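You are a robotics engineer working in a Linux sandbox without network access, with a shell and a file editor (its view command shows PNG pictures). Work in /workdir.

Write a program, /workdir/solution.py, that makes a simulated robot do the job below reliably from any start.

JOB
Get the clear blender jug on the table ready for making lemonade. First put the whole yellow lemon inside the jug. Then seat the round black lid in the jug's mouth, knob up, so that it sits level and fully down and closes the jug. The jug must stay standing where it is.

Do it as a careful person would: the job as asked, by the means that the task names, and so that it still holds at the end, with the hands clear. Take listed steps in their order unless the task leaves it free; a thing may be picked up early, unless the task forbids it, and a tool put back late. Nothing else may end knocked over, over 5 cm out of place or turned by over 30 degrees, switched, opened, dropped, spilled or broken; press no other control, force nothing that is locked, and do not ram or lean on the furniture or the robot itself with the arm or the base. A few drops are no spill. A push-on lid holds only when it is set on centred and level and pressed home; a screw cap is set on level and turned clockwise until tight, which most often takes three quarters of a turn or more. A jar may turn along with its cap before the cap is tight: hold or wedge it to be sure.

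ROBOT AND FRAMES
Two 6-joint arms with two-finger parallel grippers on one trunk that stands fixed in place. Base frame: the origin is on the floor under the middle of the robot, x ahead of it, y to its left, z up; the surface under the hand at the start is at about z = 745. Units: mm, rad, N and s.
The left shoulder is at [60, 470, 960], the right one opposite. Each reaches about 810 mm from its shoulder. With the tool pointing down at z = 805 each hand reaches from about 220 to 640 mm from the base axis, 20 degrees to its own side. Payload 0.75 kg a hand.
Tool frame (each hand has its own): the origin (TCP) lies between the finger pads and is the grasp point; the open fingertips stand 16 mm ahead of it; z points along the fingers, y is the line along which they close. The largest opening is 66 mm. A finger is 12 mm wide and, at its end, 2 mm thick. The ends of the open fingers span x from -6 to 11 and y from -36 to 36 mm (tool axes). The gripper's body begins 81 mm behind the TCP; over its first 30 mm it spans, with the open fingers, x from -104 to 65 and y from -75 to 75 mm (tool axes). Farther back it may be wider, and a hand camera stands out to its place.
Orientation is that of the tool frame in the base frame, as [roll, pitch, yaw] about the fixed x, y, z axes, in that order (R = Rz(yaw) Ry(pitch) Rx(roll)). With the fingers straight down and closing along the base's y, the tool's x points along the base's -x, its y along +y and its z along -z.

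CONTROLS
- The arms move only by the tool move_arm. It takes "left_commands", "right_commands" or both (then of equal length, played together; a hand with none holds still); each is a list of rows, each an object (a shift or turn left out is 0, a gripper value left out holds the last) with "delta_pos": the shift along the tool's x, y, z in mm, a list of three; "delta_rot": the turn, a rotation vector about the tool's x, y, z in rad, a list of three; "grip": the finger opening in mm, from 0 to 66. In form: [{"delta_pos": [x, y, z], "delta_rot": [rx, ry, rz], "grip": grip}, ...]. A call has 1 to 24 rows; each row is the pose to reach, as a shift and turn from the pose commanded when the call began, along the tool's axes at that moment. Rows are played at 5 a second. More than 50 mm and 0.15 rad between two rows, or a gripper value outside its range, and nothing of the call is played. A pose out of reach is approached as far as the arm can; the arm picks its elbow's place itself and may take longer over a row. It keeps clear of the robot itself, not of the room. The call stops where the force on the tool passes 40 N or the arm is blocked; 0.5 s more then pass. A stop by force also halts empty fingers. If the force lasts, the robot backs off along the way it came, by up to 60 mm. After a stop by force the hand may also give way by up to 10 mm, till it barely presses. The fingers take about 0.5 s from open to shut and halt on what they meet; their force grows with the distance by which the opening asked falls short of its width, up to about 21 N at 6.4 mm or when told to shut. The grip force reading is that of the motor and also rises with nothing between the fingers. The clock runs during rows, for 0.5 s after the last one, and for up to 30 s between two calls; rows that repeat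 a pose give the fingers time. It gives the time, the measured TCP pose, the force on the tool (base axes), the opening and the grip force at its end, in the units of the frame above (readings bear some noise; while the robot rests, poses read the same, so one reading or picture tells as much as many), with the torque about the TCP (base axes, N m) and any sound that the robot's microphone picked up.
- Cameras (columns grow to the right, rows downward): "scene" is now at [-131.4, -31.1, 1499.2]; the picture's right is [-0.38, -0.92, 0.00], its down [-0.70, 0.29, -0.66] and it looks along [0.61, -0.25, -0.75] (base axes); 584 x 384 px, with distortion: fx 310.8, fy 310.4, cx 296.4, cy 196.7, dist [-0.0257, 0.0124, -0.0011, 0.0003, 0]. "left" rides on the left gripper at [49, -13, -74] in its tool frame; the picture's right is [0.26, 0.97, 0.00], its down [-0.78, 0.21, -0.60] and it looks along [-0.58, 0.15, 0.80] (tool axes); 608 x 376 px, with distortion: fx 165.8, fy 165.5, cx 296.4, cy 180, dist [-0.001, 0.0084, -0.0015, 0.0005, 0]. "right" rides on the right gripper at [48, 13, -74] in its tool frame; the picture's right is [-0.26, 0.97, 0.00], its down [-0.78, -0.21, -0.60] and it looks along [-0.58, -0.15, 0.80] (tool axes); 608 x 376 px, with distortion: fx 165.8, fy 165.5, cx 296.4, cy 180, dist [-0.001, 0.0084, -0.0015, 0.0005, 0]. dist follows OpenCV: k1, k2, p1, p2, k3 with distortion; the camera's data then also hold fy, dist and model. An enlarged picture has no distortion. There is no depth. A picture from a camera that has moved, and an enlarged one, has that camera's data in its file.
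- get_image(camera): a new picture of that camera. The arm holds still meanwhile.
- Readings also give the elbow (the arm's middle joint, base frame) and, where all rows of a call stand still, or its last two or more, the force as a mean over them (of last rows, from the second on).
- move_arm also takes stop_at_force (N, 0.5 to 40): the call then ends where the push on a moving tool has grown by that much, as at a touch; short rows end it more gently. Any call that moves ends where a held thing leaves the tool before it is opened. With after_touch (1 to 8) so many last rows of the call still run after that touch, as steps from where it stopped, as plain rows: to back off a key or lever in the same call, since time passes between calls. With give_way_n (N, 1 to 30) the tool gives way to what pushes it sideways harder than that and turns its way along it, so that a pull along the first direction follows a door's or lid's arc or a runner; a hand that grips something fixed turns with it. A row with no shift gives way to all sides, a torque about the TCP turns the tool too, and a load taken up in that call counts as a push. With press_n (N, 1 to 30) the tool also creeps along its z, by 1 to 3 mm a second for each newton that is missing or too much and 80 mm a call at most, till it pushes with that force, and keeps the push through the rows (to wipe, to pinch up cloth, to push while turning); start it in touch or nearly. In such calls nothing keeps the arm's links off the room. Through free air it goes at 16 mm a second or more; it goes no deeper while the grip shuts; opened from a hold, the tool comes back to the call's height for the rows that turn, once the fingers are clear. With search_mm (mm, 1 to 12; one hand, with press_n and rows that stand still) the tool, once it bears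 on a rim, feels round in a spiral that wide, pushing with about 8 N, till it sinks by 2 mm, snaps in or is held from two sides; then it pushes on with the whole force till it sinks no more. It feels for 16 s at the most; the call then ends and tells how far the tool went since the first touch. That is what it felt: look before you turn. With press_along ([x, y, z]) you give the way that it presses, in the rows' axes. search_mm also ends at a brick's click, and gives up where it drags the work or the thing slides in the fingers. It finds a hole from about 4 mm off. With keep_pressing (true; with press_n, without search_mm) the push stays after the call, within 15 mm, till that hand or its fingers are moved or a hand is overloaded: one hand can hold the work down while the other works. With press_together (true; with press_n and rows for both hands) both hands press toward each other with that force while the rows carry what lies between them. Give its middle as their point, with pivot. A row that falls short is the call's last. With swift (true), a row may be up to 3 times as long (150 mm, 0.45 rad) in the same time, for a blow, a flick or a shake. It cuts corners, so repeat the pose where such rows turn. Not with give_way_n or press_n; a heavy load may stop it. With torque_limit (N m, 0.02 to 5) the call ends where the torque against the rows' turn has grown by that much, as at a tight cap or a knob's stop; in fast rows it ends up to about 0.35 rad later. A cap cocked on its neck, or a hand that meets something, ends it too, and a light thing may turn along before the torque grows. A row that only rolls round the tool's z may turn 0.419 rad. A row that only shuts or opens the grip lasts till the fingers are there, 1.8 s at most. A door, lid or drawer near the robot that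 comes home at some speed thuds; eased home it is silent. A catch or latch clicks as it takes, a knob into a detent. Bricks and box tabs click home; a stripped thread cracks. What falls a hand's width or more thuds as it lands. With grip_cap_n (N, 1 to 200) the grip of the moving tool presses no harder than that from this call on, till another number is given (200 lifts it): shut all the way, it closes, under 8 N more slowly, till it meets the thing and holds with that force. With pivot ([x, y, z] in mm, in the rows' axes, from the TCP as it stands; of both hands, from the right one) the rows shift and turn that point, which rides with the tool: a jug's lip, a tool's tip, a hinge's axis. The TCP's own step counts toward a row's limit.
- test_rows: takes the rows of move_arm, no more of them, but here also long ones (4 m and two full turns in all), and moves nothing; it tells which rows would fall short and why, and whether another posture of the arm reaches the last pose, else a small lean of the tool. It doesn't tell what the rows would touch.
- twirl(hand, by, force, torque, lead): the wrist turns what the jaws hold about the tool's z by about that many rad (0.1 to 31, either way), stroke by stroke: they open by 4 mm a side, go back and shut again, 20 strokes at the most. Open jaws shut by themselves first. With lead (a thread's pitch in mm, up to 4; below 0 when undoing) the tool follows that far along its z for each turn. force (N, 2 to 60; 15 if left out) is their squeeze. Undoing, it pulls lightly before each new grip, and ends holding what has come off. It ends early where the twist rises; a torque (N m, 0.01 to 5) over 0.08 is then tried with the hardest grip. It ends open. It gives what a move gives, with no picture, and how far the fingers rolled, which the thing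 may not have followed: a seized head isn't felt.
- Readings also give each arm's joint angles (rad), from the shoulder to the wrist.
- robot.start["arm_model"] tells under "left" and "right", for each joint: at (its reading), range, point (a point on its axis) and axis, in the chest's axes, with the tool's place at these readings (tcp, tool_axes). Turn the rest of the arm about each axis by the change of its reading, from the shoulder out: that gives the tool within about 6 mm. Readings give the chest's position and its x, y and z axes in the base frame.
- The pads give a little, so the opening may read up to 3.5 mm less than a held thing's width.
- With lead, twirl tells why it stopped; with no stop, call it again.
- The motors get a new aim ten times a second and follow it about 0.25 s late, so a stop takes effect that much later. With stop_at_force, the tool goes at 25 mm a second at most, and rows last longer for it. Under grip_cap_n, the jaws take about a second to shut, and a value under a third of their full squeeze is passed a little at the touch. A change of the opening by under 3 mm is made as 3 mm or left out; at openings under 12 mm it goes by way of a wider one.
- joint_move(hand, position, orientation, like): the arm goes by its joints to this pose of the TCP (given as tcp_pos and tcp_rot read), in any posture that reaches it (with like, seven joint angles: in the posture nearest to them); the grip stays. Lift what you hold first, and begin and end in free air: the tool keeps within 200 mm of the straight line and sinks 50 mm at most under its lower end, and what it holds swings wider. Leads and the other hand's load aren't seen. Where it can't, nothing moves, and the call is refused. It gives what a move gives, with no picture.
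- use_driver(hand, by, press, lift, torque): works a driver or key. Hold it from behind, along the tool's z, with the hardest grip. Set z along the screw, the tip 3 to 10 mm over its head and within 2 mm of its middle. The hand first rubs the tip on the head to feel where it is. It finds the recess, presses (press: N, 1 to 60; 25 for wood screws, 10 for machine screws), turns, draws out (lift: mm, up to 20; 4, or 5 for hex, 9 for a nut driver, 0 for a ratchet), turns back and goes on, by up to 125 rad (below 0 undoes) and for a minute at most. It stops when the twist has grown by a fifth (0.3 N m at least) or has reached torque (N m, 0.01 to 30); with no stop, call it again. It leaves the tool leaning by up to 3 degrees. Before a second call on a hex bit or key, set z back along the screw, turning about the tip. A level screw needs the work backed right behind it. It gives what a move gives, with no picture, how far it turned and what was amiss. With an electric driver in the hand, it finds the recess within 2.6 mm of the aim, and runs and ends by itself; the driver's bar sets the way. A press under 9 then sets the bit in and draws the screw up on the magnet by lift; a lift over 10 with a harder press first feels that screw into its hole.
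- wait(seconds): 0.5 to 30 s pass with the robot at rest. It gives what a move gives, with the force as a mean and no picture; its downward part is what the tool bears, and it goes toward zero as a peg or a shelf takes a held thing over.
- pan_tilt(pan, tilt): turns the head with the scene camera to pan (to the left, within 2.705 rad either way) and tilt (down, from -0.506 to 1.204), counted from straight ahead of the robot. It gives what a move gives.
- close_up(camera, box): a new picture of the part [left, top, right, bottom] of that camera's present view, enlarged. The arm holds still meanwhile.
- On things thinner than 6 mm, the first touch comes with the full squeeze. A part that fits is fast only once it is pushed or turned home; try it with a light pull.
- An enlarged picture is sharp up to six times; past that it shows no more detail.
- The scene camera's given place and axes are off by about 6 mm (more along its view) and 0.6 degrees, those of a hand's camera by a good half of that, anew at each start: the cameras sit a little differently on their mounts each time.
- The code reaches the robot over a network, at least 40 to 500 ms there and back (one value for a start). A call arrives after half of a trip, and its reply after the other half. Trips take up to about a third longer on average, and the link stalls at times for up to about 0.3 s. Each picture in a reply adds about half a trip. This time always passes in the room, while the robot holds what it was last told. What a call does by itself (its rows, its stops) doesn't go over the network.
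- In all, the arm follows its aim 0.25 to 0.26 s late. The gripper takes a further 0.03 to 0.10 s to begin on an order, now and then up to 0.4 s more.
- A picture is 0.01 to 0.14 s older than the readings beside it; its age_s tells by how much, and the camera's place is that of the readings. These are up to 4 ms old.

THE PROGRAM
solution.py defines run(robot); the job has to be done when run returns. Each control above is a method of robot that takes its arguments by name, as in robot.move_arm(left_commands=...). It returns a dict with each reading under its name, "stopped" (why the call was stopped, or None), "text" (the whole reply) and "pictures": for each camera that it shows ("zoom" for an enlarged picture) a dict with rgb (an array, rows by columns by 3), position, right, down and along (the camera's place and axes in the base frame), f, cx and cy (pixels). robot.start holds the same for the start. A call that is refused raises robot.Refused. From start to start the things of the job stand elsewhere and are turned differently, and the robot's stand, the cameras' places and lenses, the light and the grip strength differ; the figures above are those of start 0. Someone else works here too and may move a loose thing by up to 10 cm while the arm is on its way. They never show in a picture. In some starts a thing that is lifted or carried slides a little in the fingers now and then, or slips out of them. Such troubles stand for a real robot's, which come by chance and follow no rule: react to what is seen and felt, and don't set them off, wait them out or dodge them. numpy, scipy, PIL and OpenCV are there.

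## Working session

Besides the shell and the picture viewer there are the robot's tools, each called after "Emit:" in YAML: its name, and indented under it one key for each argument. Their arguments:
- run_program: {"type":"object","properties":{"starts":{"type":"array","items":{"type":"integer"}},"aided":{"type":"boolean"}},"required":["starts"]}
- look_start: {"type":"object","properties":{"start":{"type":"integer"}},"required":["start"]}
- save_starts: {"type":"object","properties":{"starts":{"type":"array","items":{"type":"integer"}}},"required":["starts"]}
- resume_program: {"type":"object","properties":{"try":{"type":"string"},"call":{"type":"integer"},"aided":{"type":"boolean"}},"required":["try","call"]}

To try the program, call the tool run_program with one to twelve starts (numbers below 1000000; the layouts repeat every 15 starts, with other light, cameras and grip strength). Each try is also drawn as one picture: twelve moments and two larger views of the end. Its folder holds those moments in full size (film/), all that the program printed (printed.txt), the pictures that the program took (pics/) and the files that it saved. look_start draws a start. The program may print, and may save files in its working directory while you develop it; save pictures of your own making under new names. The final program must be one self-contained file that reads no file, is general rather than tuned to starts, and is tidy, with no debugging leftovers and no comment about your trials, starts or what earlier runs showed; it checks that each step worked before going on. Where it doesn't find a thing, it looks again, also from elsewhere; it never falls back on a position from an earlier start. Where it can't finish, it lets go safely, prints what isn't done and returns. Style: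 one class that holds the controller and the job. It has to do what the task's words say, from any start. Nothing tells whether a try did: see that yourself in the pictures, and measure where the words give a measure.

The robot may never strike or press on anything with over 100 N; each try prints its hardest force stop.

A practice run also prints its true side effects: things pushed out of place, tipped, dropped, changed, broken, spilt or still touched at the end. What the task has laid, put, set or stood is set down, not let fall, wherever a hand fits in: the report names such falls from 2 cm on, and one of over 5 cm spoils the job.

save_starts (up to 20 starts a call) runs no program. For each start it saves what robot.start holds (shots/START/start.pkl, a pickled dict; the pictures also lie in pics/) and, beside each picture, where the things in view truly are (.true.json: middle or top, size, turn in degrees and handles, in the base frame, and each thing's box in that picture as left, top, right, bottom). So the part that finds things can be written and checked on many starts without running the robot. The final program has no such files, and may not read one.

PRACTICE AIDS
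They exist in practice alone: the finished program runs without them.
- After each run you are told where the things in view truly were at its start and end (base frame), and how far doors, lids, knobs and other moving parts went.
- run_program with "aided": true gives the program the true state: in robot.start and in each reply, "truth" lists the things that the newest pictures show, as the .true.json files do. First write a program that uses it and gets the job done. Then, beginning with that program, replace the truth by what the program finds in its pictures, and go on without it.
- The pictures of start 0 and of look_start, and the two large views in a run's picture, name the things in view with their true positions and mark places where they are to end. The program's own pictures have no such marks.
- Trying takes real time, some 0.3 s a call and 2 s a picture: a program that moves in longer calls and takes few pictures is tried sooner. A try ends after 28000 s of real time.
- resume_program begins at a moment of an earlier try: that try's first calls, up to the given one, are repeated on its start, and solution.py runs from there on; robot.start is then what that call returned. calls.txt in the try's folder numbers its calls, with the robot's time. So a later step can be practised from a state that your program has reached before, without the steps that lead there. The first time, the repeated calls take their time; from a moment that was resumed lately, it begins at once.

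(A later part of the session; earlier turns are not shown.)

Emit:
run_program:
  starts: [205,220,207,209,212,204,201,200,210,208]

```text
start 205: the program ran to its end; ended at 160 s after 154 calls; force stops 0; side effects: none; picture: runs/019_start205/film.png
truly, at the start (base frame, mm): lemon middle [576.0, 69.0, 773.0], turned -40.0 degrees; blender jug middle [380.0, -25.0, 848.0], turned 77.0 degrees; blender lid middle [615.0, -139.0, 764.0], turned -167.0 degrees
truly, at the end (base frame, mm): lemon middle [400.0, -54.0, 803.0], turned -115.0 degrees; blender jug middle [380.0, -25.0, 848.0], turned 78.0 degrees; blender lid middle [375.0, -49.0, 957.0], turned -147.0 degrees
truly, parts that move: label maker p key slides from 0 (shut) to 2 (open) mm: -0 at the start, -0 to -0 on the way, -0 at the end; label maker l key slides from 0 (shut) to 2 (open) mm: -0 at the start, -0 to -0 on the way, -0 at the end; label maker o key slides from 0 (shut) to 2 (open) mm: -0 at the start, -0 to -0 on the way, -0 at the end; label maker k key slides from 0 (shut) to 2 (open) mm: -0 at the start, -0 to -0 on the way, -0 at the end; label maker i key slides from 0 (shut) to 2 (open) mm: -0 at the start, -0 to -0 on the way, -0 at the end; label maker m key slides from 0 (shut) to 2 (open) mm: -0 at the start, -0 to -0 on the way, -0 at the end; label maker print key slides from 0 (shut) to 2 (open) mm: -0 at the start, -0 to -0 on the way, -0 at the end; label maker j key slides from 0 (shut) to 2 (open) mm: -0 at the start, -0 to -0 on the way, -0 at the end
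Done: the lemon is in the jug and the lid is seated.

start 220: the program ran to its end; ended at 198 s after 160 calls; force stops 0; side effects: none; picture: runs/019_start220/film.png
truly, at the start (base frame, mm): lemon middle [576.0, 69.0, 773.0], turned -39.0 degrees; blender jug middle [380.0, -25.0, 848.0], turned 77.0 degrees; blender lid middle [615.0, -138.0, 764.0], turned -167.0 degrees
truly, at the end (base frame, mm): lemon middle [400.0, -54.0, 804.0], turned -109.0 degrees; blender jug middle [381.0, -25.0, 848.0], turned 78.0 degrees; blender lid middle [374.0, -47.0, 957.0], turned -146.0 degrees
truly, parts that move: label maker p key slides from 0 (shut) to 2 (open) mm: -0 at the start, -0 to -0 on the way, -0 at the end; label maker l key slides from 0 (shut) to 2 (open) mm: -0 at the start, -0 to -0 on the way, -0 at the end; label maker o key slides from 0 (shut) to 2 (open) mm: -0 at the start, -0 to -0 on the way, -0 at the end; label maker k key slides from 0 (shut) to 2 (open) mm: -0 at the start, -0 to -0 on the way, -0 at the end; label maker print key slides from 0 (shut) to 2 (open) mm: -0 at the start, -0 to -0 on the way, -0 at the end; label maker m key slides from 0 (shut) to 2 (open) mm: -0 at the start, -0 to -0 on the way, -0 at the end; label maker i key slides from 0 (shut) to 2 (open) mm: -0 at the start, -0 to -0 on the way, -0 at the end; label maker j key slides from 0 (shut) to 2 (open) mm: -0 at the start, -0 to -0 on the way, -0 at the end
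Done: the lemon is in the jug and the lid is seated.

start 207: the program ran to its end; ended at 241 s after 155 calls; force stops 0; side effects: none; picture: runs/019_start207/film.png
truly, at the start (base frame, mm): lemon middle [532.0, 117.0, 773.0], turned 65.0 degrees; blender jug middle [341.0, -24.0, 848.0], turned 44.0 degrees; blender lid middle [648.0, -183.0, 764.0], turned 20.0 degrees
truly, at the end (base frame, mm): lemon middle [318.0, -54.0, 805.0], turned -82.0 degrees; blender jug middle [341.0, -24.0, 848.0], turned 44.0 degrees; blender lid middle [321.0, -39.0, 957.0], turned 45.0 degrees
truly, parts that move: label maker print key slides from 0 (shut) to 2 (open) mm: -0 at the start, -0 to -0 on the way, -0 at the end; label maker l key slides from 0 (shut) to 2 (open) mm: -0 at the start, -0 to -0 on the way, -0 at the end; label maker p key slides from 0 (shut) to 2 (open) mm: -0 at the start, -0 to -0 on the way, -0 at the end; label maker m key slides from 0 (shut) to 2 (open) mm: -0 at the start, -0 to -0 on the way, -0 at the end; label maker o key slides from 0 (shut) to 2 (open) mm: -0 at the start, -0 to -0 on the way, -0 at the end; label maker k key slides from 0 (shut) to 2 (open) mm: -0 at the start, -0 to -0 on the way, -0 at the end; label maker n key slides from 0 (shut) to 2 (open) mm: -0 at the start, -0 to -0 on the way, -0 at the end; label maker i key slides from 0 (shut) to 2 (open) mm: -0 at the start, -0 to -0 on the way, -0 at the end
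Done: the lemon is in the jug and the lid is seated.

start 209: the program ran to its end; ended at 248 s after 224 calls; force stops 0; side effects: none; picture: runs/019_start209/film.png
truly, at the start (base frame, mm): lemon middle [577.0, 55.0, 773.0], turned 66.0 degrees; blender jug middle [368.0, -55.0, 848.0], turned 121.0 degrees; blender lid middle [613.0, -235.0, 764.0], turned -81.0 degrees
truly, at the end (base frame, mm): lemon middle [379.0, -90.0, 804.0], turned -122.0 degrees; blender jug middle [368.0, -56.0, 848.0], turned 121.0 degrees; blender lid middle [379.0, -77.0, 957.0], turned -59.0 degrees
truly, parts that move: label maker p key slides from 0 (shut) to 2 (open) mm: -0 at the start, -0 to -0 on the way, -0 at the end; label maker l key slides from 0 (shut) to 2 (open) mm: -0 at the start, -0 to -0 on the way, -0 at the end; label maker o key slides from 0 (shut) to 2 (open) mm: -0 at the start, -0 to -0 on the way, -0 at the end; label maker print key slides from 0 (shut) to 2 (open) mm: -0 at the start, -0 to -0 on the way, -0 at the end; label maker k key slides from 0 (shut) to 2 (open) mm: -0 at the start, -0 to -0 on the way, -0 at the end; label maker i key slides from 0 (shut) to 2 (open) mm: -0 at the start, -0 to -0 on the way, -0 at the end; label maker u key slides from 0 (shut) to 2 (open) mm: -0 at the start, -0 to -0 on the way, -0 at the end; label maker space key slides from 0 (shut) to 2 (open) mm: -0 at the start, -0 to -0 on the way, -0 at the end
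Done: the lemon is in the jug and the lid is seated.

start 212: the program ran to its end; ended at 212 s after 138 calls; force stops 0; side effects: none; picture: runs/019_start212/film.png
truly, at the start (base frame, mm): lemon middle [484.0, 148.0, 773.0], turned 91.0 degrees; blender jug middle [331.0, -71.0, 848.0], turned -148.0 degrees; blender lid middle [584.0, -157.0, 764.0], turned -89.0 degrees
truly, at the end (base frame, mm): lemon middle [339.0, -72.0, 804.0], turned 97.0 degrees; blender jug middle [331.0, -71.0, 848.0], turned -148.0 degrees; blender lid middle [352.0, -56.0, 957.0], turned -65.0 degrees
truly, parts that move: label maker print key slides from 0 (shut) to 2 (open) mm: -0 at the start, -0 to -0 on the way, -0 at the end; label maker l key slides from 0 (shut) to 2 (open) mm: -0 at the start, -0 to -0 on the way, -0 at the end; label maker p key slides from 0 (shut) to 2 (open) mm: -0 at the start, -0 to -0 on the way, -0 at the end; label maker m key slides from 0 (shut) to 2 (open) mm: -0 at the start, -0 to -0 on the way, -0 at the end; label maker k key slides from 0 (shut) to 2 (open) mm: -0 at the start, -0 to -0 on the way, -0 at the end; label maker o key slides from 0 (shut) to 2 (open) mm: -0 at the start, -0 to -0 on the way, -0 at the end; label maker n key slides from 0 (shut) to 2 (open) mm: -0 at the start, -0 to -0 on the way, -0 at the end; label maker j key slides from 0 (shut) to 2 (open) mm: -0 at the start, -0 to -0 on the way, -0 at the end
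Done: the lemon is in the jug and the lid is seated.

start 204: the program ran to its end; ended at 359 s after 298 calls; force stops 0; side effects: none; picture: runs/019_start204/film.png
truly, at the start (base frame, mm): lemon middle [524.0, 163.0, 773.0], turned -90.0 degrees; blender jug middle [359.0, -20.0, 848.0], turned 169.0 degrees; blender lid middle [552.0, -197.0, 764.0], turned -63.0 degrees
truly, at the end (base frame, mm): lemon middle [391.0, -40.0, 804.0], turned -112.0 degrees; blender jug middle [359.0, -20.0, 848.0], turned 169.0 degrees; blender lid middle [383.0, -25.0, 957.0], turned 159.0 degrees
truly, parts that move: label maker print key slides from 0 (shut) to 2 (open) mm: -0 at the start, -0 to -0 on the way, -0 at the end; label maker l key slides from 0 (shut) to 2 (open) mm: -0 at the start, -0 to -0 on the way, -0 at the end; label maker p key slides from 0 (shut) to 2 (open) mm: -0 at the start, -0 to -0 on the way, -0 at the end; label maker m key slides from 0 (shut) to 2 (open) mm: -0 at the start, -0 to -0 on the way, -0 at the end; label maker k key slides from 0 (shut) to 2 (open) mm: -0 at the start, -0 to -0 on the way, -0 at the end; label maker o key slides from 0 (shut) to 2 (open) mm: -0 at the start, -0 to -0 on the way, -0 at the end; label maker n key slides from 0 (shut) to 2 (open) mm: -0 at the start, -0 to -0 on the way, -0 at the end; label maker j key slides from 0 (shut) to 2 (open) mm: -0 at the start, -0 to -0 on the way, -0 at the end
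Done: the lemon is in the jug and the lid is seated.

start 201: the program ran to its end; ended at 168 s after 146 calls; force stops 0; side effects: none; picture: runs/019_start201/film.png
truly, at the start (base frame, mm): lemon middle [318.0, 13.0, 773.0], turned 10.0 degrees; blender jug middle [361.0, -139.0, 848.0], turned -163.0 degrees; blender lid middle [693.0, -185.0, 764.0], turned -16.0 degrees; empty cherry can middle [430.0, 450.0, 806.0], turned -40.0 degrees; label maker clear key middle [338.0, 355.0, 774.0], slid to -0.0 (shut 0.0, open 2.0); label maker a key middle [382.0, 365.0, 774.0], slid to -0.0 (shut 0.0, open 2.0); label maker q key middle [402.0, 375.0, 774.0], slid to -0.0 (shut 0.0, open 2.0); label maker z key middle [362.0, 345.0, 774.0], slid to -0.0 (shut 0.0, open 2.0); label maker s key middle [382.0, 345.0, 774.0], slid to -0.0 (shut 0.0, open 2.0); label maker w key middle [402.0, 355.0, 774.0], slid to -0.0 (shut 0.0, open 2.0); label maker x key middle [362.0, 325.0, 774.0], slid to -0.0 (shut 0.0, open 2.0); label maker d key middle [382.0, 325.0, 774.0], slid to -0.0 (shut 0.0, open 2.0); label maker e key middle [402.0, 335.0, 774.0], slid to -0.0 (shut 0.0, open 2.0); label maker c key middle [362.0, 305.0, 774.0], slid to -0.0 (shut 0.0, open 2.0); label maker f key middle [382.0, 305.0, 774.0], slid to -0.0 (shut 0.0, open 2.0); label maker r key middle [402.0, 315.0, 774.0], slid to -0.0 (shut 0.0, open 2.0)
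truly, at the end (base frame, mm): lemon middle [388.0, -159.0, 802.0], turned 20.0 degrees; blender jug middle [361.0, -139.0, 848.0], turned -163.0 degrees; blender lid middle [385.0, -130.0, 957.0], turned 5.0 degrees; empty cherry can middle [430.0, 450.0, 806.0], turned -40.0 degrees; label maker clear key middle [338.0, 355.0, 774.0], slid to -0.0 (shut 0.0, open 2.0); label maker a key middle [382.0, 365.0, 774.0], slid to -0.0 (shut 0.0, open 2.0); label maker q key middle [402.0, 375.0, 774.0], slid to -0.0 (shut 0.0, open 2.0); label maker z key middle [362.0, 345.0, 774.0], slid to -0.0 (shut 0.0, open 2.0); label maker s key middle [382.0, 345.0, 774.0], slid to -0.0 (shut 0.0, open 2.0); label maker w key middle [402.0, 355.0, 774.0], slid to -0.0 (shut 0.0, open 2.0); label maker x key middle [362.0, 325.0, 774.0], slid to -0.0 (shut 0.0, open 2.0); label maker d key middle [382.0, 325.0, 774.0], slid to -0.0 (shut 0.0, open 2.0); label maker e key middle [402.0, 335.0, 774.0], slid to -0.0 (shut 0.0, open 2.0); label maker c key middle [362.0, 305.0, 774.0], slid to -0.0 (shut 0.0, open 2.0); label maker r key middle [402.0, 315.0, 774.0], slid to -0.0 (shut 0.0, open 2.0); label maker f key middle [382.0, 305.0, 774.0], slid to -0.0 (shut 0.0, open 2.0)
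truly, parts that move: label maker clear key slides from 0 (shut) to 2 (open) mm: -0 at the start, -0 to -0 on the way, -0 at the end; label maker a key slides from 0 (shut) to 2 (open) mm: -0 at the start, -0 to -0 on the way, -0 at the end; label maker q key slides from 0 (shut) to 2 (open) mm: -0 at the start, -0 to -0 on the way, -0 at the end; label maker z key slides from 0 (shut) to 2 (open) mm: -0 at the start, -0 to -0 on the way, -0 at the end; label maker s key slides from 0 (shut) to 2 (open) mm: -0 at the start, -0 to -0 on the way, -0 at the end; label maker w key slides from 0 (shut) to 2 (open) mm: -0 at the start, -0 to -0 on the way, -0 at the end; label maker x key slides from 0 (shut) to 2 (open) mm: -0 at the start, -0 to -0 on the way, -0 at the end; label maker d key slides from 0 (shut) to 2 (open) mm: -0 at the start, -0 to -0 on the way, -0 at the end
Done: the lemon is in the jug and the lid is seated.

start 200: the program ran to its end; ended at 202 s after 188 calls; force stops 0; side effects: none; picture: runs/019_start200/film.png
truly, at the start (base frame, mm): lemon middle [357.0, 100.0, 773.0], turned -106.0 degrees; blender jug middle [330.0, -135.0, 848.0], turned -80.0 degrees; blender lid middle [625.0, -67.0, 764.0], turned -15.0 degrees; label maker print key middle [338.0, 215.0, 774.0], slid to -0.0 (shut 0.0, open 2.0); label maker l key middle [382.0, 205.0, 774.0], slid to -0.0 (shut 0.0, open 2.0); label maker p key middle [402.0, 195.0, 774.0], slid to -0.0 (shut 0.0, open 2.0); label maker m key middle [362.0, 225.0, 774.0], slid to -0.0 (shut 0.0, open 2.0); label maker k key middle [382.0, 225.0, 774.0], slid to -0.0 (shut 0.0, open 2.0); label maker o key middle [402.0, 215.0, 774.0], slid to -0.0 (shut 0.0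, open 2.0); label maker n key middle [362.0, 245.0, 774.0], slid to -0.0 (shut 0.0, open 2.0); label maker j key middle [382.0, 245.0, 774.0], slid to -0.0 (shut 0.0, open 2.0); label maker i key middle [402.0, 235.0, 774.0], slid to -0.0 (shut 0.0, open 2.0); label maker b key middle [362.0, 265.0, 774.0], slid to -0.0 (shut 0.0, open 2.0); label maker h key middle [382.0, 265.0, 774.0], slid to -0.0 (shut 0.0, open 2.0); label maker u key middle [402.0, 255.0, 774.0], slid to -0.0 (shut 0.0, open 2.0); label maker space key middle [338.0, 285.0, 774.0], slid to -0.0 (shut 0.0, open 2.0)
truly, at the end (base frame, mm): lemon middle [301.0, -118.0, 803.0], turned 93.0 degrees; blender jug middle [330.0, -135.0, 848.0], turned -80.0 degrees; blender lid middle [326.0, -108.0, 957.0], turned 8.0 degrees; empty cherry can middle [430.0, 450.0, 806.0], turned -40.0 degrees; label maker clear key middle [338.0, 355.0, 774.0], slid to -0.0 (shut 0.0, open 2.0); label maker space key middle [338.0, 285.0, 774.0], slid to -0.0 (shut 0.0, open 2.0); label maker y key middle [402.0, 275.0, 774.0], slid to -0.0 (shut 0.0, open 2.0); label maker middle [388.0, 285.0, 776.0], turned -90.0 degrees; label maker u key middle [402.0, 255.0, 774.0], slid to -0.0 (shut 0.0, open 2.0); label maker print key middle [338.0, 215.0, 774.0], slid to -0.0 (shut 0.0, open 2.0)
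truly, parts that move: label maker print key slides from 0 (shut) to 2 (open) mm: -0 at the start, -0 to -0 on the way, -0 at the end; label maker l key slides from 0 (shut) to 2 (open) mm: -0 at the start, -0 to -0 on the way, -0 at the end; label maker p key slides from 0 (shut) to 2 (open) mm: -0 at the start, -0 to -0 on the way, -0 at the end; label maker m key slides from 0 (shut) to 2 (open) mm: -0 at the start, -0 to -0 on the way, -0 at the end; label maker k key slides from 0 (shut) to 2 (open) mm: -0 at the start, -0 to -0 on the way, -0 at the end; label maker o key slides from 0 (shut) to 2 (open) mm: -0 at the start, -0 to -0 on the way, -0 at the end; label maker n key slides from 0 (shut) to 2 (open) mm: -0 at the start, -0 to -0 on the way, -0 at the end; label maker j key slides from 0 (shut) to 2 (open) mm: -0 at the start, -0 to -0 on the way, -0 at the end
Done: the lemon is in the jug and the lid is seated.

start 210: the program ran to its end; ended at 189 s after 163 calls; force stops 0; side effects: none; picture: runs/019_start210/film.png
truly, at the start (base frame, mm): lemon middle [261.0, -7.0, 773.0], turned -161.0 degrees; blender jug middle [263.0, -168.0, 848.0], turned 92.0 degrees; blender lid middle [544.0, -64.0, 764.0], turned -47.0 degrees; empty cherry can middle [380.0, 400.0, 806.0], turned -40.0 degrees; label maker q key middle [352.0, 325.0, 774.0], slid to -0.0 (shut 0.0, open 2.0); label maker a key middle [332.0, 315.0, 774.0], slid to -0.0 (shut 0.0, open 2.0); label maker clear key middle [288.0, 305.0, 774.0], slid to -0.0 (shut 0.0, open 2.0); label maker w key middle [352.0, 305.0, 774.0], slid to -0.0 (shut 0.0, open 2.0); label maker z key middle [312.0, 295.0, 774.0], slid to -0.0 (shut 0.0, open 2.0); label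 maker s key middle [332.0, 295.0, 774.0], slid to -0.0 (shut 0.0, open 2.0); label maker e key middle [352.0, 285.0, 774.0], slid to -0.0 (shut 0.0, open 2.0); label maker x key middle [312.0, 275.0, 774.0], slid to -0.0 (shut 0.0, open 2.0); label maker d key middle [332.0, 275.0, 774.0], slid to -0.0 (shut 0.0, open 2.0); label maker r key middle [352.0, 265.0, 774.0], slid to -0.0 (shut 0.0, open 2.0); label maker c key middle [312.0, 255.0, 774.0], slid to -0.0 (shut 0.0, open 2.0); label maker f key middle [332.0, 255.0, 774.0], slid to -0.0 (shut 0.0, open 2.0)
truly, at the end (base frame, mm): lemon middle [236.0, -197.0, 811.0], turned 19.0 degrees; blender jug middle [263.0, -168.0, 848.0], turned 92.0 degrees; blender lid middle [264.0, -191.0, 957.0], turned -26.0 degrees; empty cherry can middle [380.0, 400.0, 806.0], turned -40.0 degrees; label maker q key middle [352.0, 325.0, 774.0], slid to -0.0 (shut 0.0, open 2.0); label maker a key middle [332.0, 315.0, 774.0], slid to -0.0 (shut 0.0, open 2.0); label maker w key middle [352.0, 305.0, 774.0], slid to -0.0 (shut 0.0, open 2.0); label maker clear key middle [288.0, 305.0, 774.0], slid to -0.0 (shut 0.0, open 2.0); label maker s key middle [332.0, 295.0, 774.0], slid to -0.0 (shut 0.0, open 2.0); label maker z key middle [312.0, 295.0, 774.0], slid to -0.0 (shut 0.0, open 2.0); label maker e key middle [352.0, 285.0, 774.0], slid to -0.0 (shut 0.0, open 2.0); label maker d key middle [332.0, 275.0, 774.0], slid to -0.0 (shut 0.0, open 2.0); label maker x key middle [312.0, 275.0, 774.0], slid to -0.0 (shut 0.0, open 2.0); label maker r key middle [352.0, 265.0, 774.0], slid to -0.0 (shut 0.0, open 2.0); label maker f key middle [332.0, 255.0, 774.0], slid to -0.0 (shut 0.0, open 2.0); label maker c key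 middle [312.0, 255.0, 774.0], slid to -0.0 (shut 0.0, open 2.0)
truly, parts that move: label maker q key slides from 0 (shut) to 2 (open) mm: -0 at the start, -0 to -0 on the way, -0 at the end; label maker a key slides from 0 (shut) to 2 (open) mm: -0 at the start, -0 to -0 on the way, -0 at the end; label maker clear key slides from 0 (shut) to 2 (open) mm: -0 at the start, -0 to -0 on the way, -0 at the end; label maker w key slides from 0 (shut) to 2 (open) mm: -0 at the start, -0 to -0 on the way, -0 at the end; label maker z key slides from 0 (shut) to 2 (open) mm: -0 at the start, -0 to -0 on the way, -0 at the end; label maker s key slides from 0 (shut) to 2 (open) mm: -0 at the start, -0 to -0 on the way, -0 at the end; label maker e key slides from 0 (shut) to 2 (open) mm: -0 at the start, -0 to -0 on the way, -0 at the end; label maker x key slides from 0 (shut) to 2 (open) mm: -0 at the start, -0 to -0 on the way, -0 at the end
Done: the lemon is in the jug and the lid is seated.

start 208: the program ran to its end; ended at 292 s after 228 calls; force stops 0; side effects: none; picture: runs/019_start208/film.png
truly, at the start (base frame, mm): lemon middle [368.0, -12.0, 773.0], turned 46.0 degrees; blender jug middle [373.0, -171.0, 848.0], turned -15.0 degrees; blender lid middle [658.0, -159.0, 764.0], turned 82.0 degrees; empty cherry can middle [430.0, 450.0, 806.0], turned -40.0 degrees; label maker clear key middle [338.0, 355.0, 774.0], slid to -0.0 (shut 0.0, open 2.0); label maker a key middle [382.0, 365.0, 774.0], slid to -0.0 (shut 0.0, open 2.0); label maker q key middle [402.0, 375.0, 774.0], slid to -0.0 (shut 0.0, open 2.0); label maker z key middle [362.0, 345.0, 774.0], slid to -0.0 (shut 0.0, open 2.0); label maker s key middle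 [382.0, 345.0, 774.0], slid to -0.0 (shut 0.0, open 2.0); label maker w key middle [402.0, 355.0, 774.0], slid to -0.0 (shut 0.0, open 2.0); label maker x key middle [362.0, 325.0, 774.0], slid to -0.0 (shut 0.0, open 2.0); label maker d key middle [382.0, 325.0, 774.0], slid to -0.0 (shut 0.0, open 2.0); label maker e key middle [402.0, 335.0, 774.0], slid to -0.0 (shut 0.0, open 2.0); label maker c key middle [362.0, 305.0, 774.0], slid to -0.0 (shut 0.0, open 2.0); label maker f key middle [382.0, 305.0, 774.0], slid to -0.0 (shut 0.0, open 2.0); label maker r key middle [402.0, 315.0, 774.0], slid to -0.0 (shut 0.0, open 2.0)
truly, at the end (base frame, mm): lemon middle [356.0, -190.0, 802.0], turned 31.0 degrees; blender jug middle [373.0, -171.0, 848.0], turned -16.0 degrees; blender lid middle [348.0, -162.0, 957.0], turned 100.0 degrees; empty cherry can middle [430.0, 450.0, 806.0], turned -40.0 degrees; label maker clear key middle [338.0, 355.0, 774.0], slid to -0.0 (shut 0.0, open 2.0); label maker a key middle [382.0, 365.0, 774.0], slid to -0.0 (shut 0.0, open 2.0); label maker q key middle [402.0, 375.0, 774.0], slid to -0.0 (shut 0.0, open 2.0); label maker z key middle [362.0, 345.0, 774.0], slid to -0.0 (shut 0.0, open 2.0); label maker s key middle [382.0, 345.0, 774.0], slid to -0.0 (shut 0.0, open 2.0); label maker w key middle [402.0, 355.0, 774.0], slid to -0.0 (shut 0.0, open 2.0); label maker x key middle [362.0, 325.0, 774.0], slid to -0.0 (shut 0.0, open 2.0); label maker e key middle [402.0, 335.0, 774.0], slid to -0.0 (shut 0.0, open 2.0); label maker d key middle [382.0, 325.0, 774.0], slid to -0.0 (shut 0.0, open 2.0); label maker c key middle [362.0, 305.0, 774.0], slid to -0.0 (shut 0.0, open 2.0); label maker r key middle [402.0, 315.0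, 774.0], slid to -0.0 (shut 0.0, open 2.0); label maker f key middle [382.0, 305.0, 774.0], slid to -0.0 (shut 0.0, open 2.0)
truly, parts that move: label maker clear key slides from 0 (shut) to 2 (open) mm: -0 at the start, -0 to -0 on the way, -0 at the end; label maker a key slides from 0 (shut) to 2 (open) mm: -0 at the start, -0 to -0 on the way, -0 at the end; label maker q key slides from 0 (shut) to 2 (open) mm: -0 at the start, -0 to -0 on the way, -0 at the end; label maker z key slides from 0 (shut) to 2 (open) mm: -0 at the start, -0 to -0 on the way, -0 at the end; label maker s key slides from 0 (shut) to 2 (open) mm: -0 at the start, -0 to -0 on the way, -0 at the end; label maker w key slides from 0 (shut) to 2 (open) mm: -0 at the start, -0 to -0 on the way, -0 at the end; label maker x key slides from 0 (shut) to 2 (open) mm: -0 at the start, -0 to -0 on the way, -0 at the end; label maker d key slides from 0 (shut) to 2 (open) mm: -0 at the start, -0 to -0 on the way, -0 at the end
Done: the lemon is in the jug and the lid is seated.
```

```bash
cd /workdir && cmp solution.py final_v2.py && echo same && ls runs | tail -20 && cat seq.py && python3 seq.py runs/019_start2{09,04,00,08,10}
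```

```text
same
016_start107
016_start108
016_start109
016_start110
016_start111
016_start112
017_start113
017_start114
017_start115
018_start115
019_start200
019_start201
019_start204
019_start205
019_start207
019_start208
019_start209
019_start210
019_start212
019_start220
import sys,glob,json,re,numpy as np,cv2
sys.path[:0]=['src']
from job import lid_guesses
for d in sys.argv[1:]:
    out=[]; run=[]
    for f in sorted(glob.glob(d+'/pics/*.json')):
        if 'true' in f or 'zoom' in f: continue
        j=json.load(open(f)); cam=re.search(r'_(\w+)\.json',f.split('/')[-1])[1]; n=int(f.split('/')[-1][:3])
        if n==0: continue
        if cam=='scene':
            pic={k:(np.array(v) if isinstance(v,list) else v) for k,v in j.items()}; pic['rgb']=cv2.imread(f[:-5]+'.png')[...,::-1].copy()
            if out and not out[-1].startswith('S'):
                g=lid_guesses(pic); out.append('S'+(str(np.round(g[0][:2]).astype(int).tolist()) if g else ''))
            else: out.append('S')
        else: out.append(f"{cam[0]}{j['position'][2]:.0f}")
    print(d.split('_')[-1],re.sub(r'( S)+(?= )',lambda m:' S*%d'%(len(m[0])//2),' '+' '.join(out)+' '))
start209  S*4 l1104 l1020 l924 l905 l884 l864 l1051 S[636, -224] S*9 r1088 r1008 r923 r894 r873 r852 S[552, -228] S*4 r1098 r1022 r937 r910 r886 r866 S[548, -232] S*4 r1100 r1023 r937 r911 r890 r866 S[588, -92] S*4 
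start204  S*4 l1104 l1018 l920 l895 l871 l851 l1071 S[544, -184] S*8 r1099 r1019 r935 r909 S[504, -140] S*4 r1099 r1019 r935 r908 r884 r863 S[504, -140] S*4 r1100 r1019 r935 r907 r884 r863 S[464, -152] S*4 r1094 r1014 r929 r901 r880 r858 S[464, -172] S*4 r1100 r1019 r934 r907 r884 r864 S[536, -56] S*5 
start200  S*4 l1105 l1017 l919 l892 l867 l846 l1047 S[728, -60] S*9 r1060 r973 r881 S[612, -148] S*4 r1076 r992 r900 r877 r858 r837 S[720, -556] S*6 
start208  S*4 r1098 r1013 r916 r887 r865 r844 r1106 S[628, -144] S*9 r1070 r994 r902 r877 S[720, -144] S*4 r1058 r975 r883 r862 r844 r827 r827 S[664, -168] S*4 r1063 r980 r893 r867 r848 r830 S[700, -632] S*5 
start210  S*4 l1113 l1024 l922 l903 l886 l871 l869 l1035 S[456, -212] S*9 r1082 r1007 r919 r892 r870 r849 S[840, -304] S*5 
```

```bash
cd /workdir && wc -l solution.py && cat solution.py | head -400
```

```text
972 solution.py
"""Put the lemon into the blender jug, then seat the lid in the jug's mouth.

The head camera finds the things. The hand cameras guide each grasp, since the arms' readings are
some degrees off. Everything is measured by fitting outlines of the things to edges in the pictures.
Lengths are in mm, angles in rad; a pose is a pair (position, rotation matrix).
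"""
import contextlib

import cv2
import numpy as np
from scipy.spatial.transform import Rotation

HANDS = ("left", "right")
UP = np.array([0.0, 0.0, 1.0])
TABLE = 745.0
TRAVEL_HEIGHT = TABLE + 285.0
EASY_SPAN, REACH = 562.0, 590.0
OPEN = 66.0
LEMON_SQUEEZE, FULL_SQUEEZE = 9.0, 200.0
HOVER = 21.0
ATTEMPTS = 12
STAND_EDGE, STAND_TOP = 195.0, 835.0
HEAD_VIEWS = ((-0.05, 0.9), (0.45, 0.95), (-0.55, 0.95))
TOOL_ON_FOREARM = np.array([[0.0, 0.0, 1.0], [0.0, 1.0, 0.0], [-1.0, 0.0, 0.0]])
PLACES = np.stack(np.meshgrid(np.arange(72, 960, 4.0), np.arange(-748, 750, 4.0), indexing="ij"), axis=-1)

# Bodies of revolution, as rows of (radius, height over the thing's origin).
# The origins: the lemon's middle, the level of the lid's upper edge, the middle of the jug's mouth.
LEMON_RADIUS = 28.6
LEMON_SHAPE = np.array([(2.0, -38.3), (9.1, -35.5), (13.9, -32.5), (17.9, -29.5), (21.7, -25.5), (24.6, -20.5),
                        (26.8, -14.5), (28.0, -8.5), (28.6, -1.5), (28.4, 4.5), (27.9, 9.5), (26.4, 15.5),
                        (24.4, 21.5), (21.9, 26.5), (18.8, 30.5), (14.5, 34.5), (1.0, 45.0)])
LID_LEVEL, LID_SEAT, KNOB_FOOT = 21.6, 8.4, 6.0
LID_DISC = np.array([(72.5, -LID_SEAT), (72.5, -1.5), (72.0, -0.5), (71.0, 0.0)])
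LID_PLUG = np.array([(61.5, -LID_LEVEL), (61.5, -LID_SEAT)])
JUG_HEIGHT, JUG_RADIUS, JUG_BORE = 205.0, 68.6, 65.7
JUG_COLLAR = np.array([(48.5, -JUG_HEIGHT), (50.0, -169.0)])
JUG_STEEL = np.array([(29.6, -173.0)])
JUG_HANDLE = np.array([(78, -25), (95, -27), (110, -40), (110, -65), (110, -90), (106, -113), (90, -123), (74, -123)], float)

# The right hand's open fingertips as its camera sees them (the left are mirrored), in the tool frame.
FINGERTIPS = np.array([[(13.0, -46.0, -7.7), (7.9, -34.4, 16.3), (-1.7, -34.0, 16.3), (-7.3, -34.8, -7.7)],
                       [(8.2, 55.0, -1.7), (8.6, 34.1, 16.3), (-2.2, 34.0, 16.3), (-18.6, 38.6, -13.7)]])
PAD, FINGER_END = np.array([3.0, 0.0, 0.0]), np.array([8.0, 0.0, 16.3])
# Spheres (x, y, z, radius) that enclose the open hand, in the tool frame.
HAND_SPHERES = np.array(
    [(3, side * y, z, radius) for side in (-1, 1) for y, z, radius in
     ((34, 12, 6), (37, -2, 8), (39, -18, 12), (43, -42, 16), (46, -66, 22), (50, -102, 31), (25, -102, 31))]
    + [(53, 13, -82, 16), (53, -13, -82, 16), (-78, 0, -112, 34), (-45, 0, -130, 26),
       (0, 0, -105, 33), (0, 0, -145, 40), (0, 0, -200, 42)], float)


def unit(vector):
    return vector / np.linalg.norm(vector, axis=-1, keepdims=True)


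def turn(vector):
    return Rotation.from_rotvec(vector).as_matrix()


def rotvec(matrix):
    return Rotation.from_matrix(matrix).as_rotvec()


def level(angle):
    return np.array([np.cos(angle), np.sin(angle), 0.0])


def leaning(heading, tilt, spin=0.0):
    """The tool pointing down, with its tip swung out by tilt toward heading."""
    return Rotation.from_euler("ZYZ", [heading, -tilt, spin]).as_matrix() @ np.diag([-1.0, 1.0, -1.0])


def angle_between(first, second):
    return np.arccos(np.clip(first @ second, -1.0, 1.0))


def in_reach(point):
    return 170 < point[0] < 860 and abs(point[1]) < 650


def project(pic, points):
    local = (np.asarray(points) - pic["position"]) @ np.array([pic["right"], pic["down"], pic["along"]]).T
    depth = np.maximum(local[..., 2], 1.0)
    x, y = local[..., 0] / depth, local[..., 1] / depth
    if "dist" in pic:
        k1, k2, p1, p2, k3 = pic["dist"]
        r2 = np.minimum(x * x + y * y, 5.0)
        gain = 1 + r2 * (k1 + r2 * (k2 + r2 * k3))
        x, y = (x * gain + 2 * p1 * x * y + p2 * (r2 + 2 * x * x),
                y * gain + p1 * (r2 + 2 * y * y) + 2 * p2 * x * y)
    return np.stack([pic["cx"] + pic["f"] * x, pic["cy"] + pic.get("fy", pic["f"]) * y], axis=-1)


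def at_height(pic, pixel, height):
    point = np.array([[(pixel[0] - pic["cx"]) / pic["f"], (pixel[1] - pic["cy"]) / pic.get("fy", pic["f"])]])
    if "dist" in pic:
        point = cv2.undistortPoints(point[None], np.eye(3), np.asarray(pic["dist"], float))[0]
    ray = pic["along"] + point[0, 0] * pic["right"] + point[0, 1] * pic["down"]
    return pic["position"] + ray * (height - pic["position"][2]) / min(ray[2], -1e-3)


def sample(image, pixels):
    return cv2.remap(image, pixels.astype(np.float32), None, cv2.INTER_LINEAR, borderValue=(np.nan,) * 4)


def brightness(pic):
    return np.log(pic["rgb"].astype(np.float32).mean(axis=2) + 25)


def blueness(pic):
    """Brightness in which a lemon counts as dark."""
    rgb = pic["rgb"].astype(np.float32)
    return np.log(np.minimum(rgb.mean(axis=2), 1.6 * rgb[..., 2]) + 25)


def yellowness(pic):
    red, green, blue = pic["rgb"].astype(np.float32).transpose(2, 0, 1)
    return (np.minimum(red, 1.25 * green) - blue) / (red + 40)


def yellow_mask(pic, least=0.42):
    red, green, blue = cv2.GaussianBlur(pic["rgb"], (0, 0), 0.8).astype(np.float32).transpose(2, 0, 1)
    return (green - blue > least * (red + 20)) & (green > 0.6 * red) & (green < 1.08 * red)


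def outline(pic, shape, centre, axis, count):
    """Points on the silhouette of a convex body of revolution, and their outward normals in the picture."""
    first = unit(np.cross(axis, np.eye(3)[np.argmin(np.abs(axis))]))
    angles = np.linspace(0, 2 * np.pi, 120, endpoint=False)
    spokes = np.outer(np.cos(angles), first) + np.outer(np.sin(angles), np.cross(axis, first))
    points = np.concatenate([centre + height * axis + radius * spokes for radius, height in shape])
    pixels = project(pic, points)
    hull = cv2.convexHull(pixels.astype(np.float32), returnPoints=False)[:, 0]
    hull = np.r_[hull, hull[0]]
    run = np.r_[0, np.cumsum(np.linalg.norm(np.diff(pixels[hull], axis=0), axis=1))]
    marks = (np.arange(count) + 0.5) * run[-1] / count
    points = np.stack([np.interp(marks, run, points[hull, i]) for i in range(3)], axis=1)
    pixels = project(pic, points)
    tangents = unit(np.roll(pixels, -1, axis=0) - np.roll(pixels, 1, axis=0) + 1e-9)
    return points, tangents[:, ::-1] * [1, -1]


def within(pic, border, points):
    polygon = project(pic, border).astype(np.float32)
    return np.array([cv2.pointPolygonTest(polygon, (float(u), float(v)), False) > 0 for u, v in project(pic, points)])


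def edge_set(points, normals, sign, floor):
    """Rows of point, normal, the sign of the picture's step along the normal (0: either) and its least size."""
    return np.c_[points, normals, np.full(len(points), sign), np.full(len(points), floor)]


def lemon_edges(pic, centre, axis):
    return edge_set(*outline(pic, LEMON_SHAPE, centre, axis, 90), -1, 0.05)


def lid_edges(pic, centre, axis):
    disc = edge_set(*outline(pic, LID_DISC, centre, axis, 160), 1, 0.07)
    plug = edge_set(*outline(pic, LID_PLUG, centre, axis, 120), 1, 0.07)
    return np.r_[disc[~within(pic, plug[:, :3], disc[:, :3])], plug[~within(pic, disc[:, :3], plug[:, :3])]]


def foot_edges(pic, centre, axis):
    return np.r_[edge_set(*outline(pic, JUG_COLLAR, centre, axis, 80), 1, 0.06),
                 edge_set(*outline(pic, JUG_STEEL, centre, axis, 30), -1, 0.1)]


def rim_edges(pic, centre, axis):
    """Where the glass wall faces the camera the rim's inner edge shows, elsewhere its outer one."""
    sets = []
    for radius, least, most in ((JUG_RADIUS, -1.0, 0.03), (JUG_BORE, 0.15, 1.0)):
        points, normals = outline(pic, [(radius, 0.0)], centre, axis, 140)
        facing = (unit(points - centre) * unit(pic["position"] - points)).sum(axis=1)
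        sets.append(edge_set(points, normals, 0, 0.015)[(least < facing) & (facing < most)])
    return np.concatenate(sets)


def jug_edges(pic, centre, axis):
    return np.r_[foot_edges(pic, centre, axis), rim_edges(pic, centre, axis)]


def in_sight(eye, blockers, points):
    """Which of the points lie behind none of the blocking spheres."""
    rays, offsets = unit(points - eye), blockers[:, :3] - eye
    ahead = np.clip(rays @ offsets.T, 0, np.linalg.norm(points - eye, axis=1)[:, None])
    return ((offsets**2).sum(axis=1) - 2 * ahead * (rays @ offsets.T) + ahead**2 > blockers[:, 3] ** 2).all(axis=1)


def visible(pic, edges):
    pixels = project(pic, edges[:, :3])
    inside = ((pixels > 2) & (pixels < np.array(pic["rgb"].shape[1::-1]) - 3)).all(axis=1)
    return edges[inside & in_sight(pic["position"], pic["blockers"], edges[:, :3])]


def edge_slopes(image, pixels, edges, span):
    """The picture's steps along each edge's normal, at offsets of up to span pixels."""
    offsets = np.arange(-span - 1.5, span + 1.6, 0.5)
    normals, signs = edges[:, None, 3:5], edges[:, 5:6]
    line = pixels[:, None] + offsets[:, None] * normals
    profile = np.mean([sample(image, line + aside * normals[..., ::-1] * [1, -1]) for aside in range(-2, 3)], axis=0)
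    slope = np.nan_to_num(profile[:, 4:] - profile[:, :-4])
    return offsets[2:-2], np.where(signs == 0, np.abs(slope), slope * signs)


def nearest_edges(image, pixels, edges, span):
    offsets, slope = edge_slopes(image, pixels, edges, span)
    best = 1 + np.argmax((slope * (1 - 0.5 * (offsets / (span + 1)) ** 2))[:, 1:-1], axis=1)
    before, peak, after = (slope[np.arange(len(best)), best + i] for i in (-1, 0, 1))
    fraction = np.clip(0.25 * (after - before) / np.maximum(2 * peak - before - after, 1e-6), -0.25, 0.25)
    return offsets[best] + fraction, (peak > edges[:, 6]) & (peak >= before) & (peak >= after)


def pixel_shifts(pic, edges):
    """How far each edge moves along its normal for a millimetre's shift along x, y and z."""
    pixels = project(pic, edges[:, :3])
    moved = np.array([project(pic, edges[:, :3] + 0.1 * way) for way in np.eye(3)])
    return pixels, 10 * ((moved - pixels) * edges[:, 3:5]).sum(axis=2).T


def seek(pic, image, model, centre, axis, reach, step):
    """The place within reach, across the line of sight, where most of the model's edges show."""
    ways = np.array([pic["right"], pic["down"]])
    sight = unit(centre - pic["position"])
    ways = unit(ways - np.outer(ways @ sight, sight))
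    edges = visible(pic, model(pic, centre, axis))
    if len(edges) < 12:
        return centre
    marks = np.arange(-reach, reach + 0.1, step)
    shifts = np.stack(np.meshgrid(marks, marks), axis=-1).reshape(-1, 2) @ ways
    smooth = cv2.GaussianBlur(image, (0, 0), 1.0)
    half = max(1.0, 0.6 * step * pic["f"] / ((centre - pic["position"]) @ pic["along"])) * edges[:, 3:5]
    pixels = project(pic, edges[:, :3] + shifts[:, None])
    slope = np.nan_to_num(sample(smooth, pixels + half) - sample(smooth, pixels - half))
    slope = np.where(edges[:, 5] == 0, np.abs(slope), slope * edges[:, 5])
    return centre + shifts[np.clip(slope / edges[:, 6], -1, 3).sum(axis=1).argmax()]


def fit(pic, image, model, centre, axis, spread, spans):
    """Shift and turn a model until its edges lie on the picture's.

    spread tells how far it is likely to be off (three shifts, three turns); spans are the ever smaller
    distances over which edges are sought. Gives the centre, the axis and the share of edges that match.
    """
    total, stiffness = np.zeros(6), np.diag(np.asarray(spread, float) ** -2)
    scale = pic["f"] / max((centre - pic["position"]) @ pic["along"], 30.0)
    for span in spans:
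        span = max(2.0, round(span * scale))
        edges = visible(pic, model(pic, centre, axis))
        if len(edges) < 24:
            return centre, axis, 0.0
        pixels, shifts = pixel_shifts(pic, edges)
        offsets, found = nearest_edges(image, pixels, edges, span)
        jacobian, step = np.c_[shifts, np.cross(edges[:, :3] - centre, shifts)], np.zeros(6)
        for width in np.geomspace(span, max(0.7, span / 5), 6):
            weighted = jacobian.T * found / (2 * width + 2 * (offsets - jacobian @ step) ** 2 / width) ** 2
            step = np.linalg.solve(weighted @ jacobian + stiffness, weighted @ offsets - stiffness @ total)
        total += step
        centre, axis = centre + step[:3], turn(step[3:]) @ axis
    return centre, axis, np.mean(found & (np.abs(offsets - jacobian @ step) < max(1.0, 0.6 * spans[-1] * scale)))


def inside_edges(pic, image, model, centre, axis, scale):
    """The picture's median value along the model's visible edges, scaled about its centre."""
    points = centre + scale * (visible(pic, model(pic, centre, axis))[:, :3] - centre)
    values = sample(image.astype(np.float32), project(pic, points[None])) if len(points) else np.array([np.nan])
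    return np.nanmedian(values) if np.isfinite(values).any() else 0.0


def lemon_guesses(pic):
    """Places on the table that show a yellow blob of a lemon's size, the likeliest first."""
    guesses = []
    for contour in cv2.findContours(yellow_mask(pic).astype(np.uint8), cv2.RETR_EXTERNAL, cv2.CHAIN_APPROX_NONE)[0]:
        hull = cv2.convexHull(contour)
        moments = cv2.moments(hull)
        area = moments["m00"]
        if area < 20:
            continue
        centre = at_height(pic, (moments["m10"] / area, moments["m01"] / area), TABLE + LEMON_RADIUS)
        if in_reach(centre):
            ball = project(pic, outline(pic, LEMON_SHAPE * [1.08, 0.8], centre, UP, 24)[0])
            size = (area + 0.5 * cv2.arcLength(hull, True)) / max(cv2.contourArea(ball.astype(np.float32)), 1.0)
            if 0.3 < size < 1.8:
                guesses.append((abs(np.log(size)) + 2 * (1 - cv2.contourArea(contour) / area), centre))
    return [centre for _, centre in sorted(guesses, key=lambda guess: guess[0])]


def rings(pic, image, radius, height):
    """For each place on the table, the picture's values on a level ring round that place."""
    plan = sample(image, project(pic, np.dstack([PLACES, np.full(PLACES.shape[:2], height)])))
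    return np.array([np.roll(plan, tuple(np.round(radius / 4 * level(angle)[:2]).astype(int)), axis=(0, 1))
                     for angle in np.linspace(0, 2 * np.pi, 20, endpoint=False)])


def best_places(score, height):
    places = []
    while len(places) < 4 and score.max() > 0.18:
        place = PLACES[np.unravel_index(score.argmax(), score.shape)]
        score[np.linalg.norm(PLACES - place, axis=-1) < 60] = 0
        if in_reach(place):
            places.append(np.r_[place, height])
    return places


def lid_guesses(pic):
    """Places that show a dark disc of the lid's size, the likeliest first."""
    image, height = brightness(pic), TABLE + LID_LEVEL
    around = np.fmax(rings(pic, image, 84, height), rings(pic, image, 90, TABLE))
    disc = np.fmax(rings(pic, image, 63, height), rings(pic, image, 36, height))
    return best_places(np.clip(np.nan_to_num(around - disc), -0.1, 0.45).mean(axis=0), height)


def jug_guesses(pic):
    """Places that show the jug's dark collar round its bright floor, the likeliest first."""
    image, height = brightness(pic), TABLE + 34
    around = np.fmax(rings(pic, image, 59, height), rings(pic, image, 61, TABLE))
    collar, floor = rings(pic, blueness(pic), 41, height), rings(pic, image, 19, height)
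    dark = np.clip(np.nan_to_num(around - collar), -0.1, 0.4).mean(axis=0)
    shine = np.clip(np.nan_to_num(floor - collar), -0.1, 0.4).mean(axis=0)
    return best_places(dark + 0.6 * np.minimum(shine, dark), TABLE + JUG_HEIGHT)


class LemonadeJob:
    def __init__(self, robot):
        self.robot = robot
        self.state = robot.start
        self.shoulder, self.links = {}, {}
        for hand in HANDS:
            model = robot.start["arm_model"][hand]
            chain = np.array([model["point"][i] for i in (1, 3, 5)] + [model["tcp"]])
            self.shoulder[hand] = chain[0] + robot.start["chest position"]
            self.links[hand] = np.linalg.norm(np.diff(chain, axis=0), axis=1)
        self.command = {hand: self.pose(hand) for hand in HANDS}
        self.joint_bias = {hand: np.zeros(6) for hand in HANDS}
        self.shoulder_way = {hand: 0.0 for hand in HANDS}
        self.mount_error = {hand: (np.zeros(3), 0.0) for hand in HANDS}
        self.head_view = self.jug_view = None
        self.mouth, self.jug_axis, self.handle = None, UP, 0.0
        self.eye = np.array(robot.start["pictures"]["scene"]["position"])
        self.eye_error = np.zeros(3)  # how far the head camera's given place is off
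        self.head_error = np.zeros(3)  # where the head camera sees a point, less where the arm reads it
        self.picked_at = {}  # the pose in which a hand took what it holds
        self.hold = None  # the middle and axis of the held thing in the tool frame

    # Kinematics

    def pose(self, hand):
        angles = self.state[hand + "_tcp_rot"]
        return np.array(self.state[hand + "_tcp_pos"]), Rotation.from_euler("xyz", angles).as_matrix()

    def wrist(self, hand, pos, rot):
        """The wrist's place, from the shoulder."""
        return pos - self.links[hand][2] * rot[:, 2] - self.shoulder[hand]

    def span(self, hand, pos, rot):
        return np.linalg.norm(self.wrist(hand, pos, rot))

    def heading(self, hand, pos):
        return np.arctan2(pos[1] - self.shoulder[hand][1], pos[0] - self.shoulder[hand][0])

    def joints_for(self, hand, pos, rot):
        upper, fore, _ = self.links[hand]
        wrist = self.wrist(hand, pos, rot)
        waist, out, span = np.arctan2(wrist[1], wrist[0]), np.hypot(*wrist[:2]), np.linalg.norm(wrist)
        lift = np.arctan2(wrist[2], out) + np.arccos(min(1.0, (upper**2 + span**2 - fore**2) / (2 * upper * span)))
        slope = np.arctan2(wrist[2] - upper * np.sin(lift), out - upper * np.cos(lift))
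        local = Rotation.from_euler("ZY", [waist, -slope]).as_matrix().T @ rot @ TOOL_ON_FOREARM.T
        return np.r_[waist, -lift, lift - slope, Rotation.from_matrix(local).as_euler("XYX")]

    def pose_for(self, hand, joints):
        upper, fore, tool = self.links[hand]
        first = Rotation.from_euler("ZY", joints[:2]).as_matrix()
        second = first @ turn([0.0, joints[2], 0.0])
        rot = second @ Rotation.from_euler("XYX", joints[3:]).as_matrix() @ TOOL_ON_FOREARM
        return self.shoulder[hand] + upper * first[:, 0] + fore * second[:, 0] + tool * rot[:, 2], rot

    def reachable(self, hand, pos, rot):
        if self.span(hand, pos, rot) > REACH + 1:
            return False
        joints = self.joints_for(hand, pos, rot)
        return joints[2] < 2.8 and abs(joints[3]) < 1.5 and 0.3 < joints[4] < 2.05 and abs(joints[5]) < 2.7

    def drawn_in(self, hand, pos, rot, reach=EASY_SPAN):
        """The pose, shifted toward the shoulder as far as needed to keep the wrist within reach."""
        wrist = self.wrist(hand, pos, rot)
        out = np.hypot(*wrist[:2])
        excess = max(0.0, out - np.sqrt(max(reach**2 - wrist[2] ** 2, 0.0)))
        return pos - excess / out * wrist * [1, 1, 0], rot

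    def above(self, hand, pos, rot):
        return self.drawn_in(hand, np.r_[pos[:2], max(pos[2], TRAVEL_HEIGHT)], rot)

    # Motion

    def steps(self, hand, start, end, step):
        """Poses on a straight line, with the tool turning the way its joints allow."""
        first, last = self.joints_for(hand, *start), self.joints_for(hand, *end)
        swing = max(np.abs(last - first)[3:].max(), np.linalg.norm(rotvec(start[1].T @ end[1])))
        count = int(max(np.linalg.norm(end[0] - start[0]) / step, swing / 0.11)) + 1
        return [(start[0] + share * (end[0] - start[0]), self.pose_for(hand, first + share * (last - first))[1])
```

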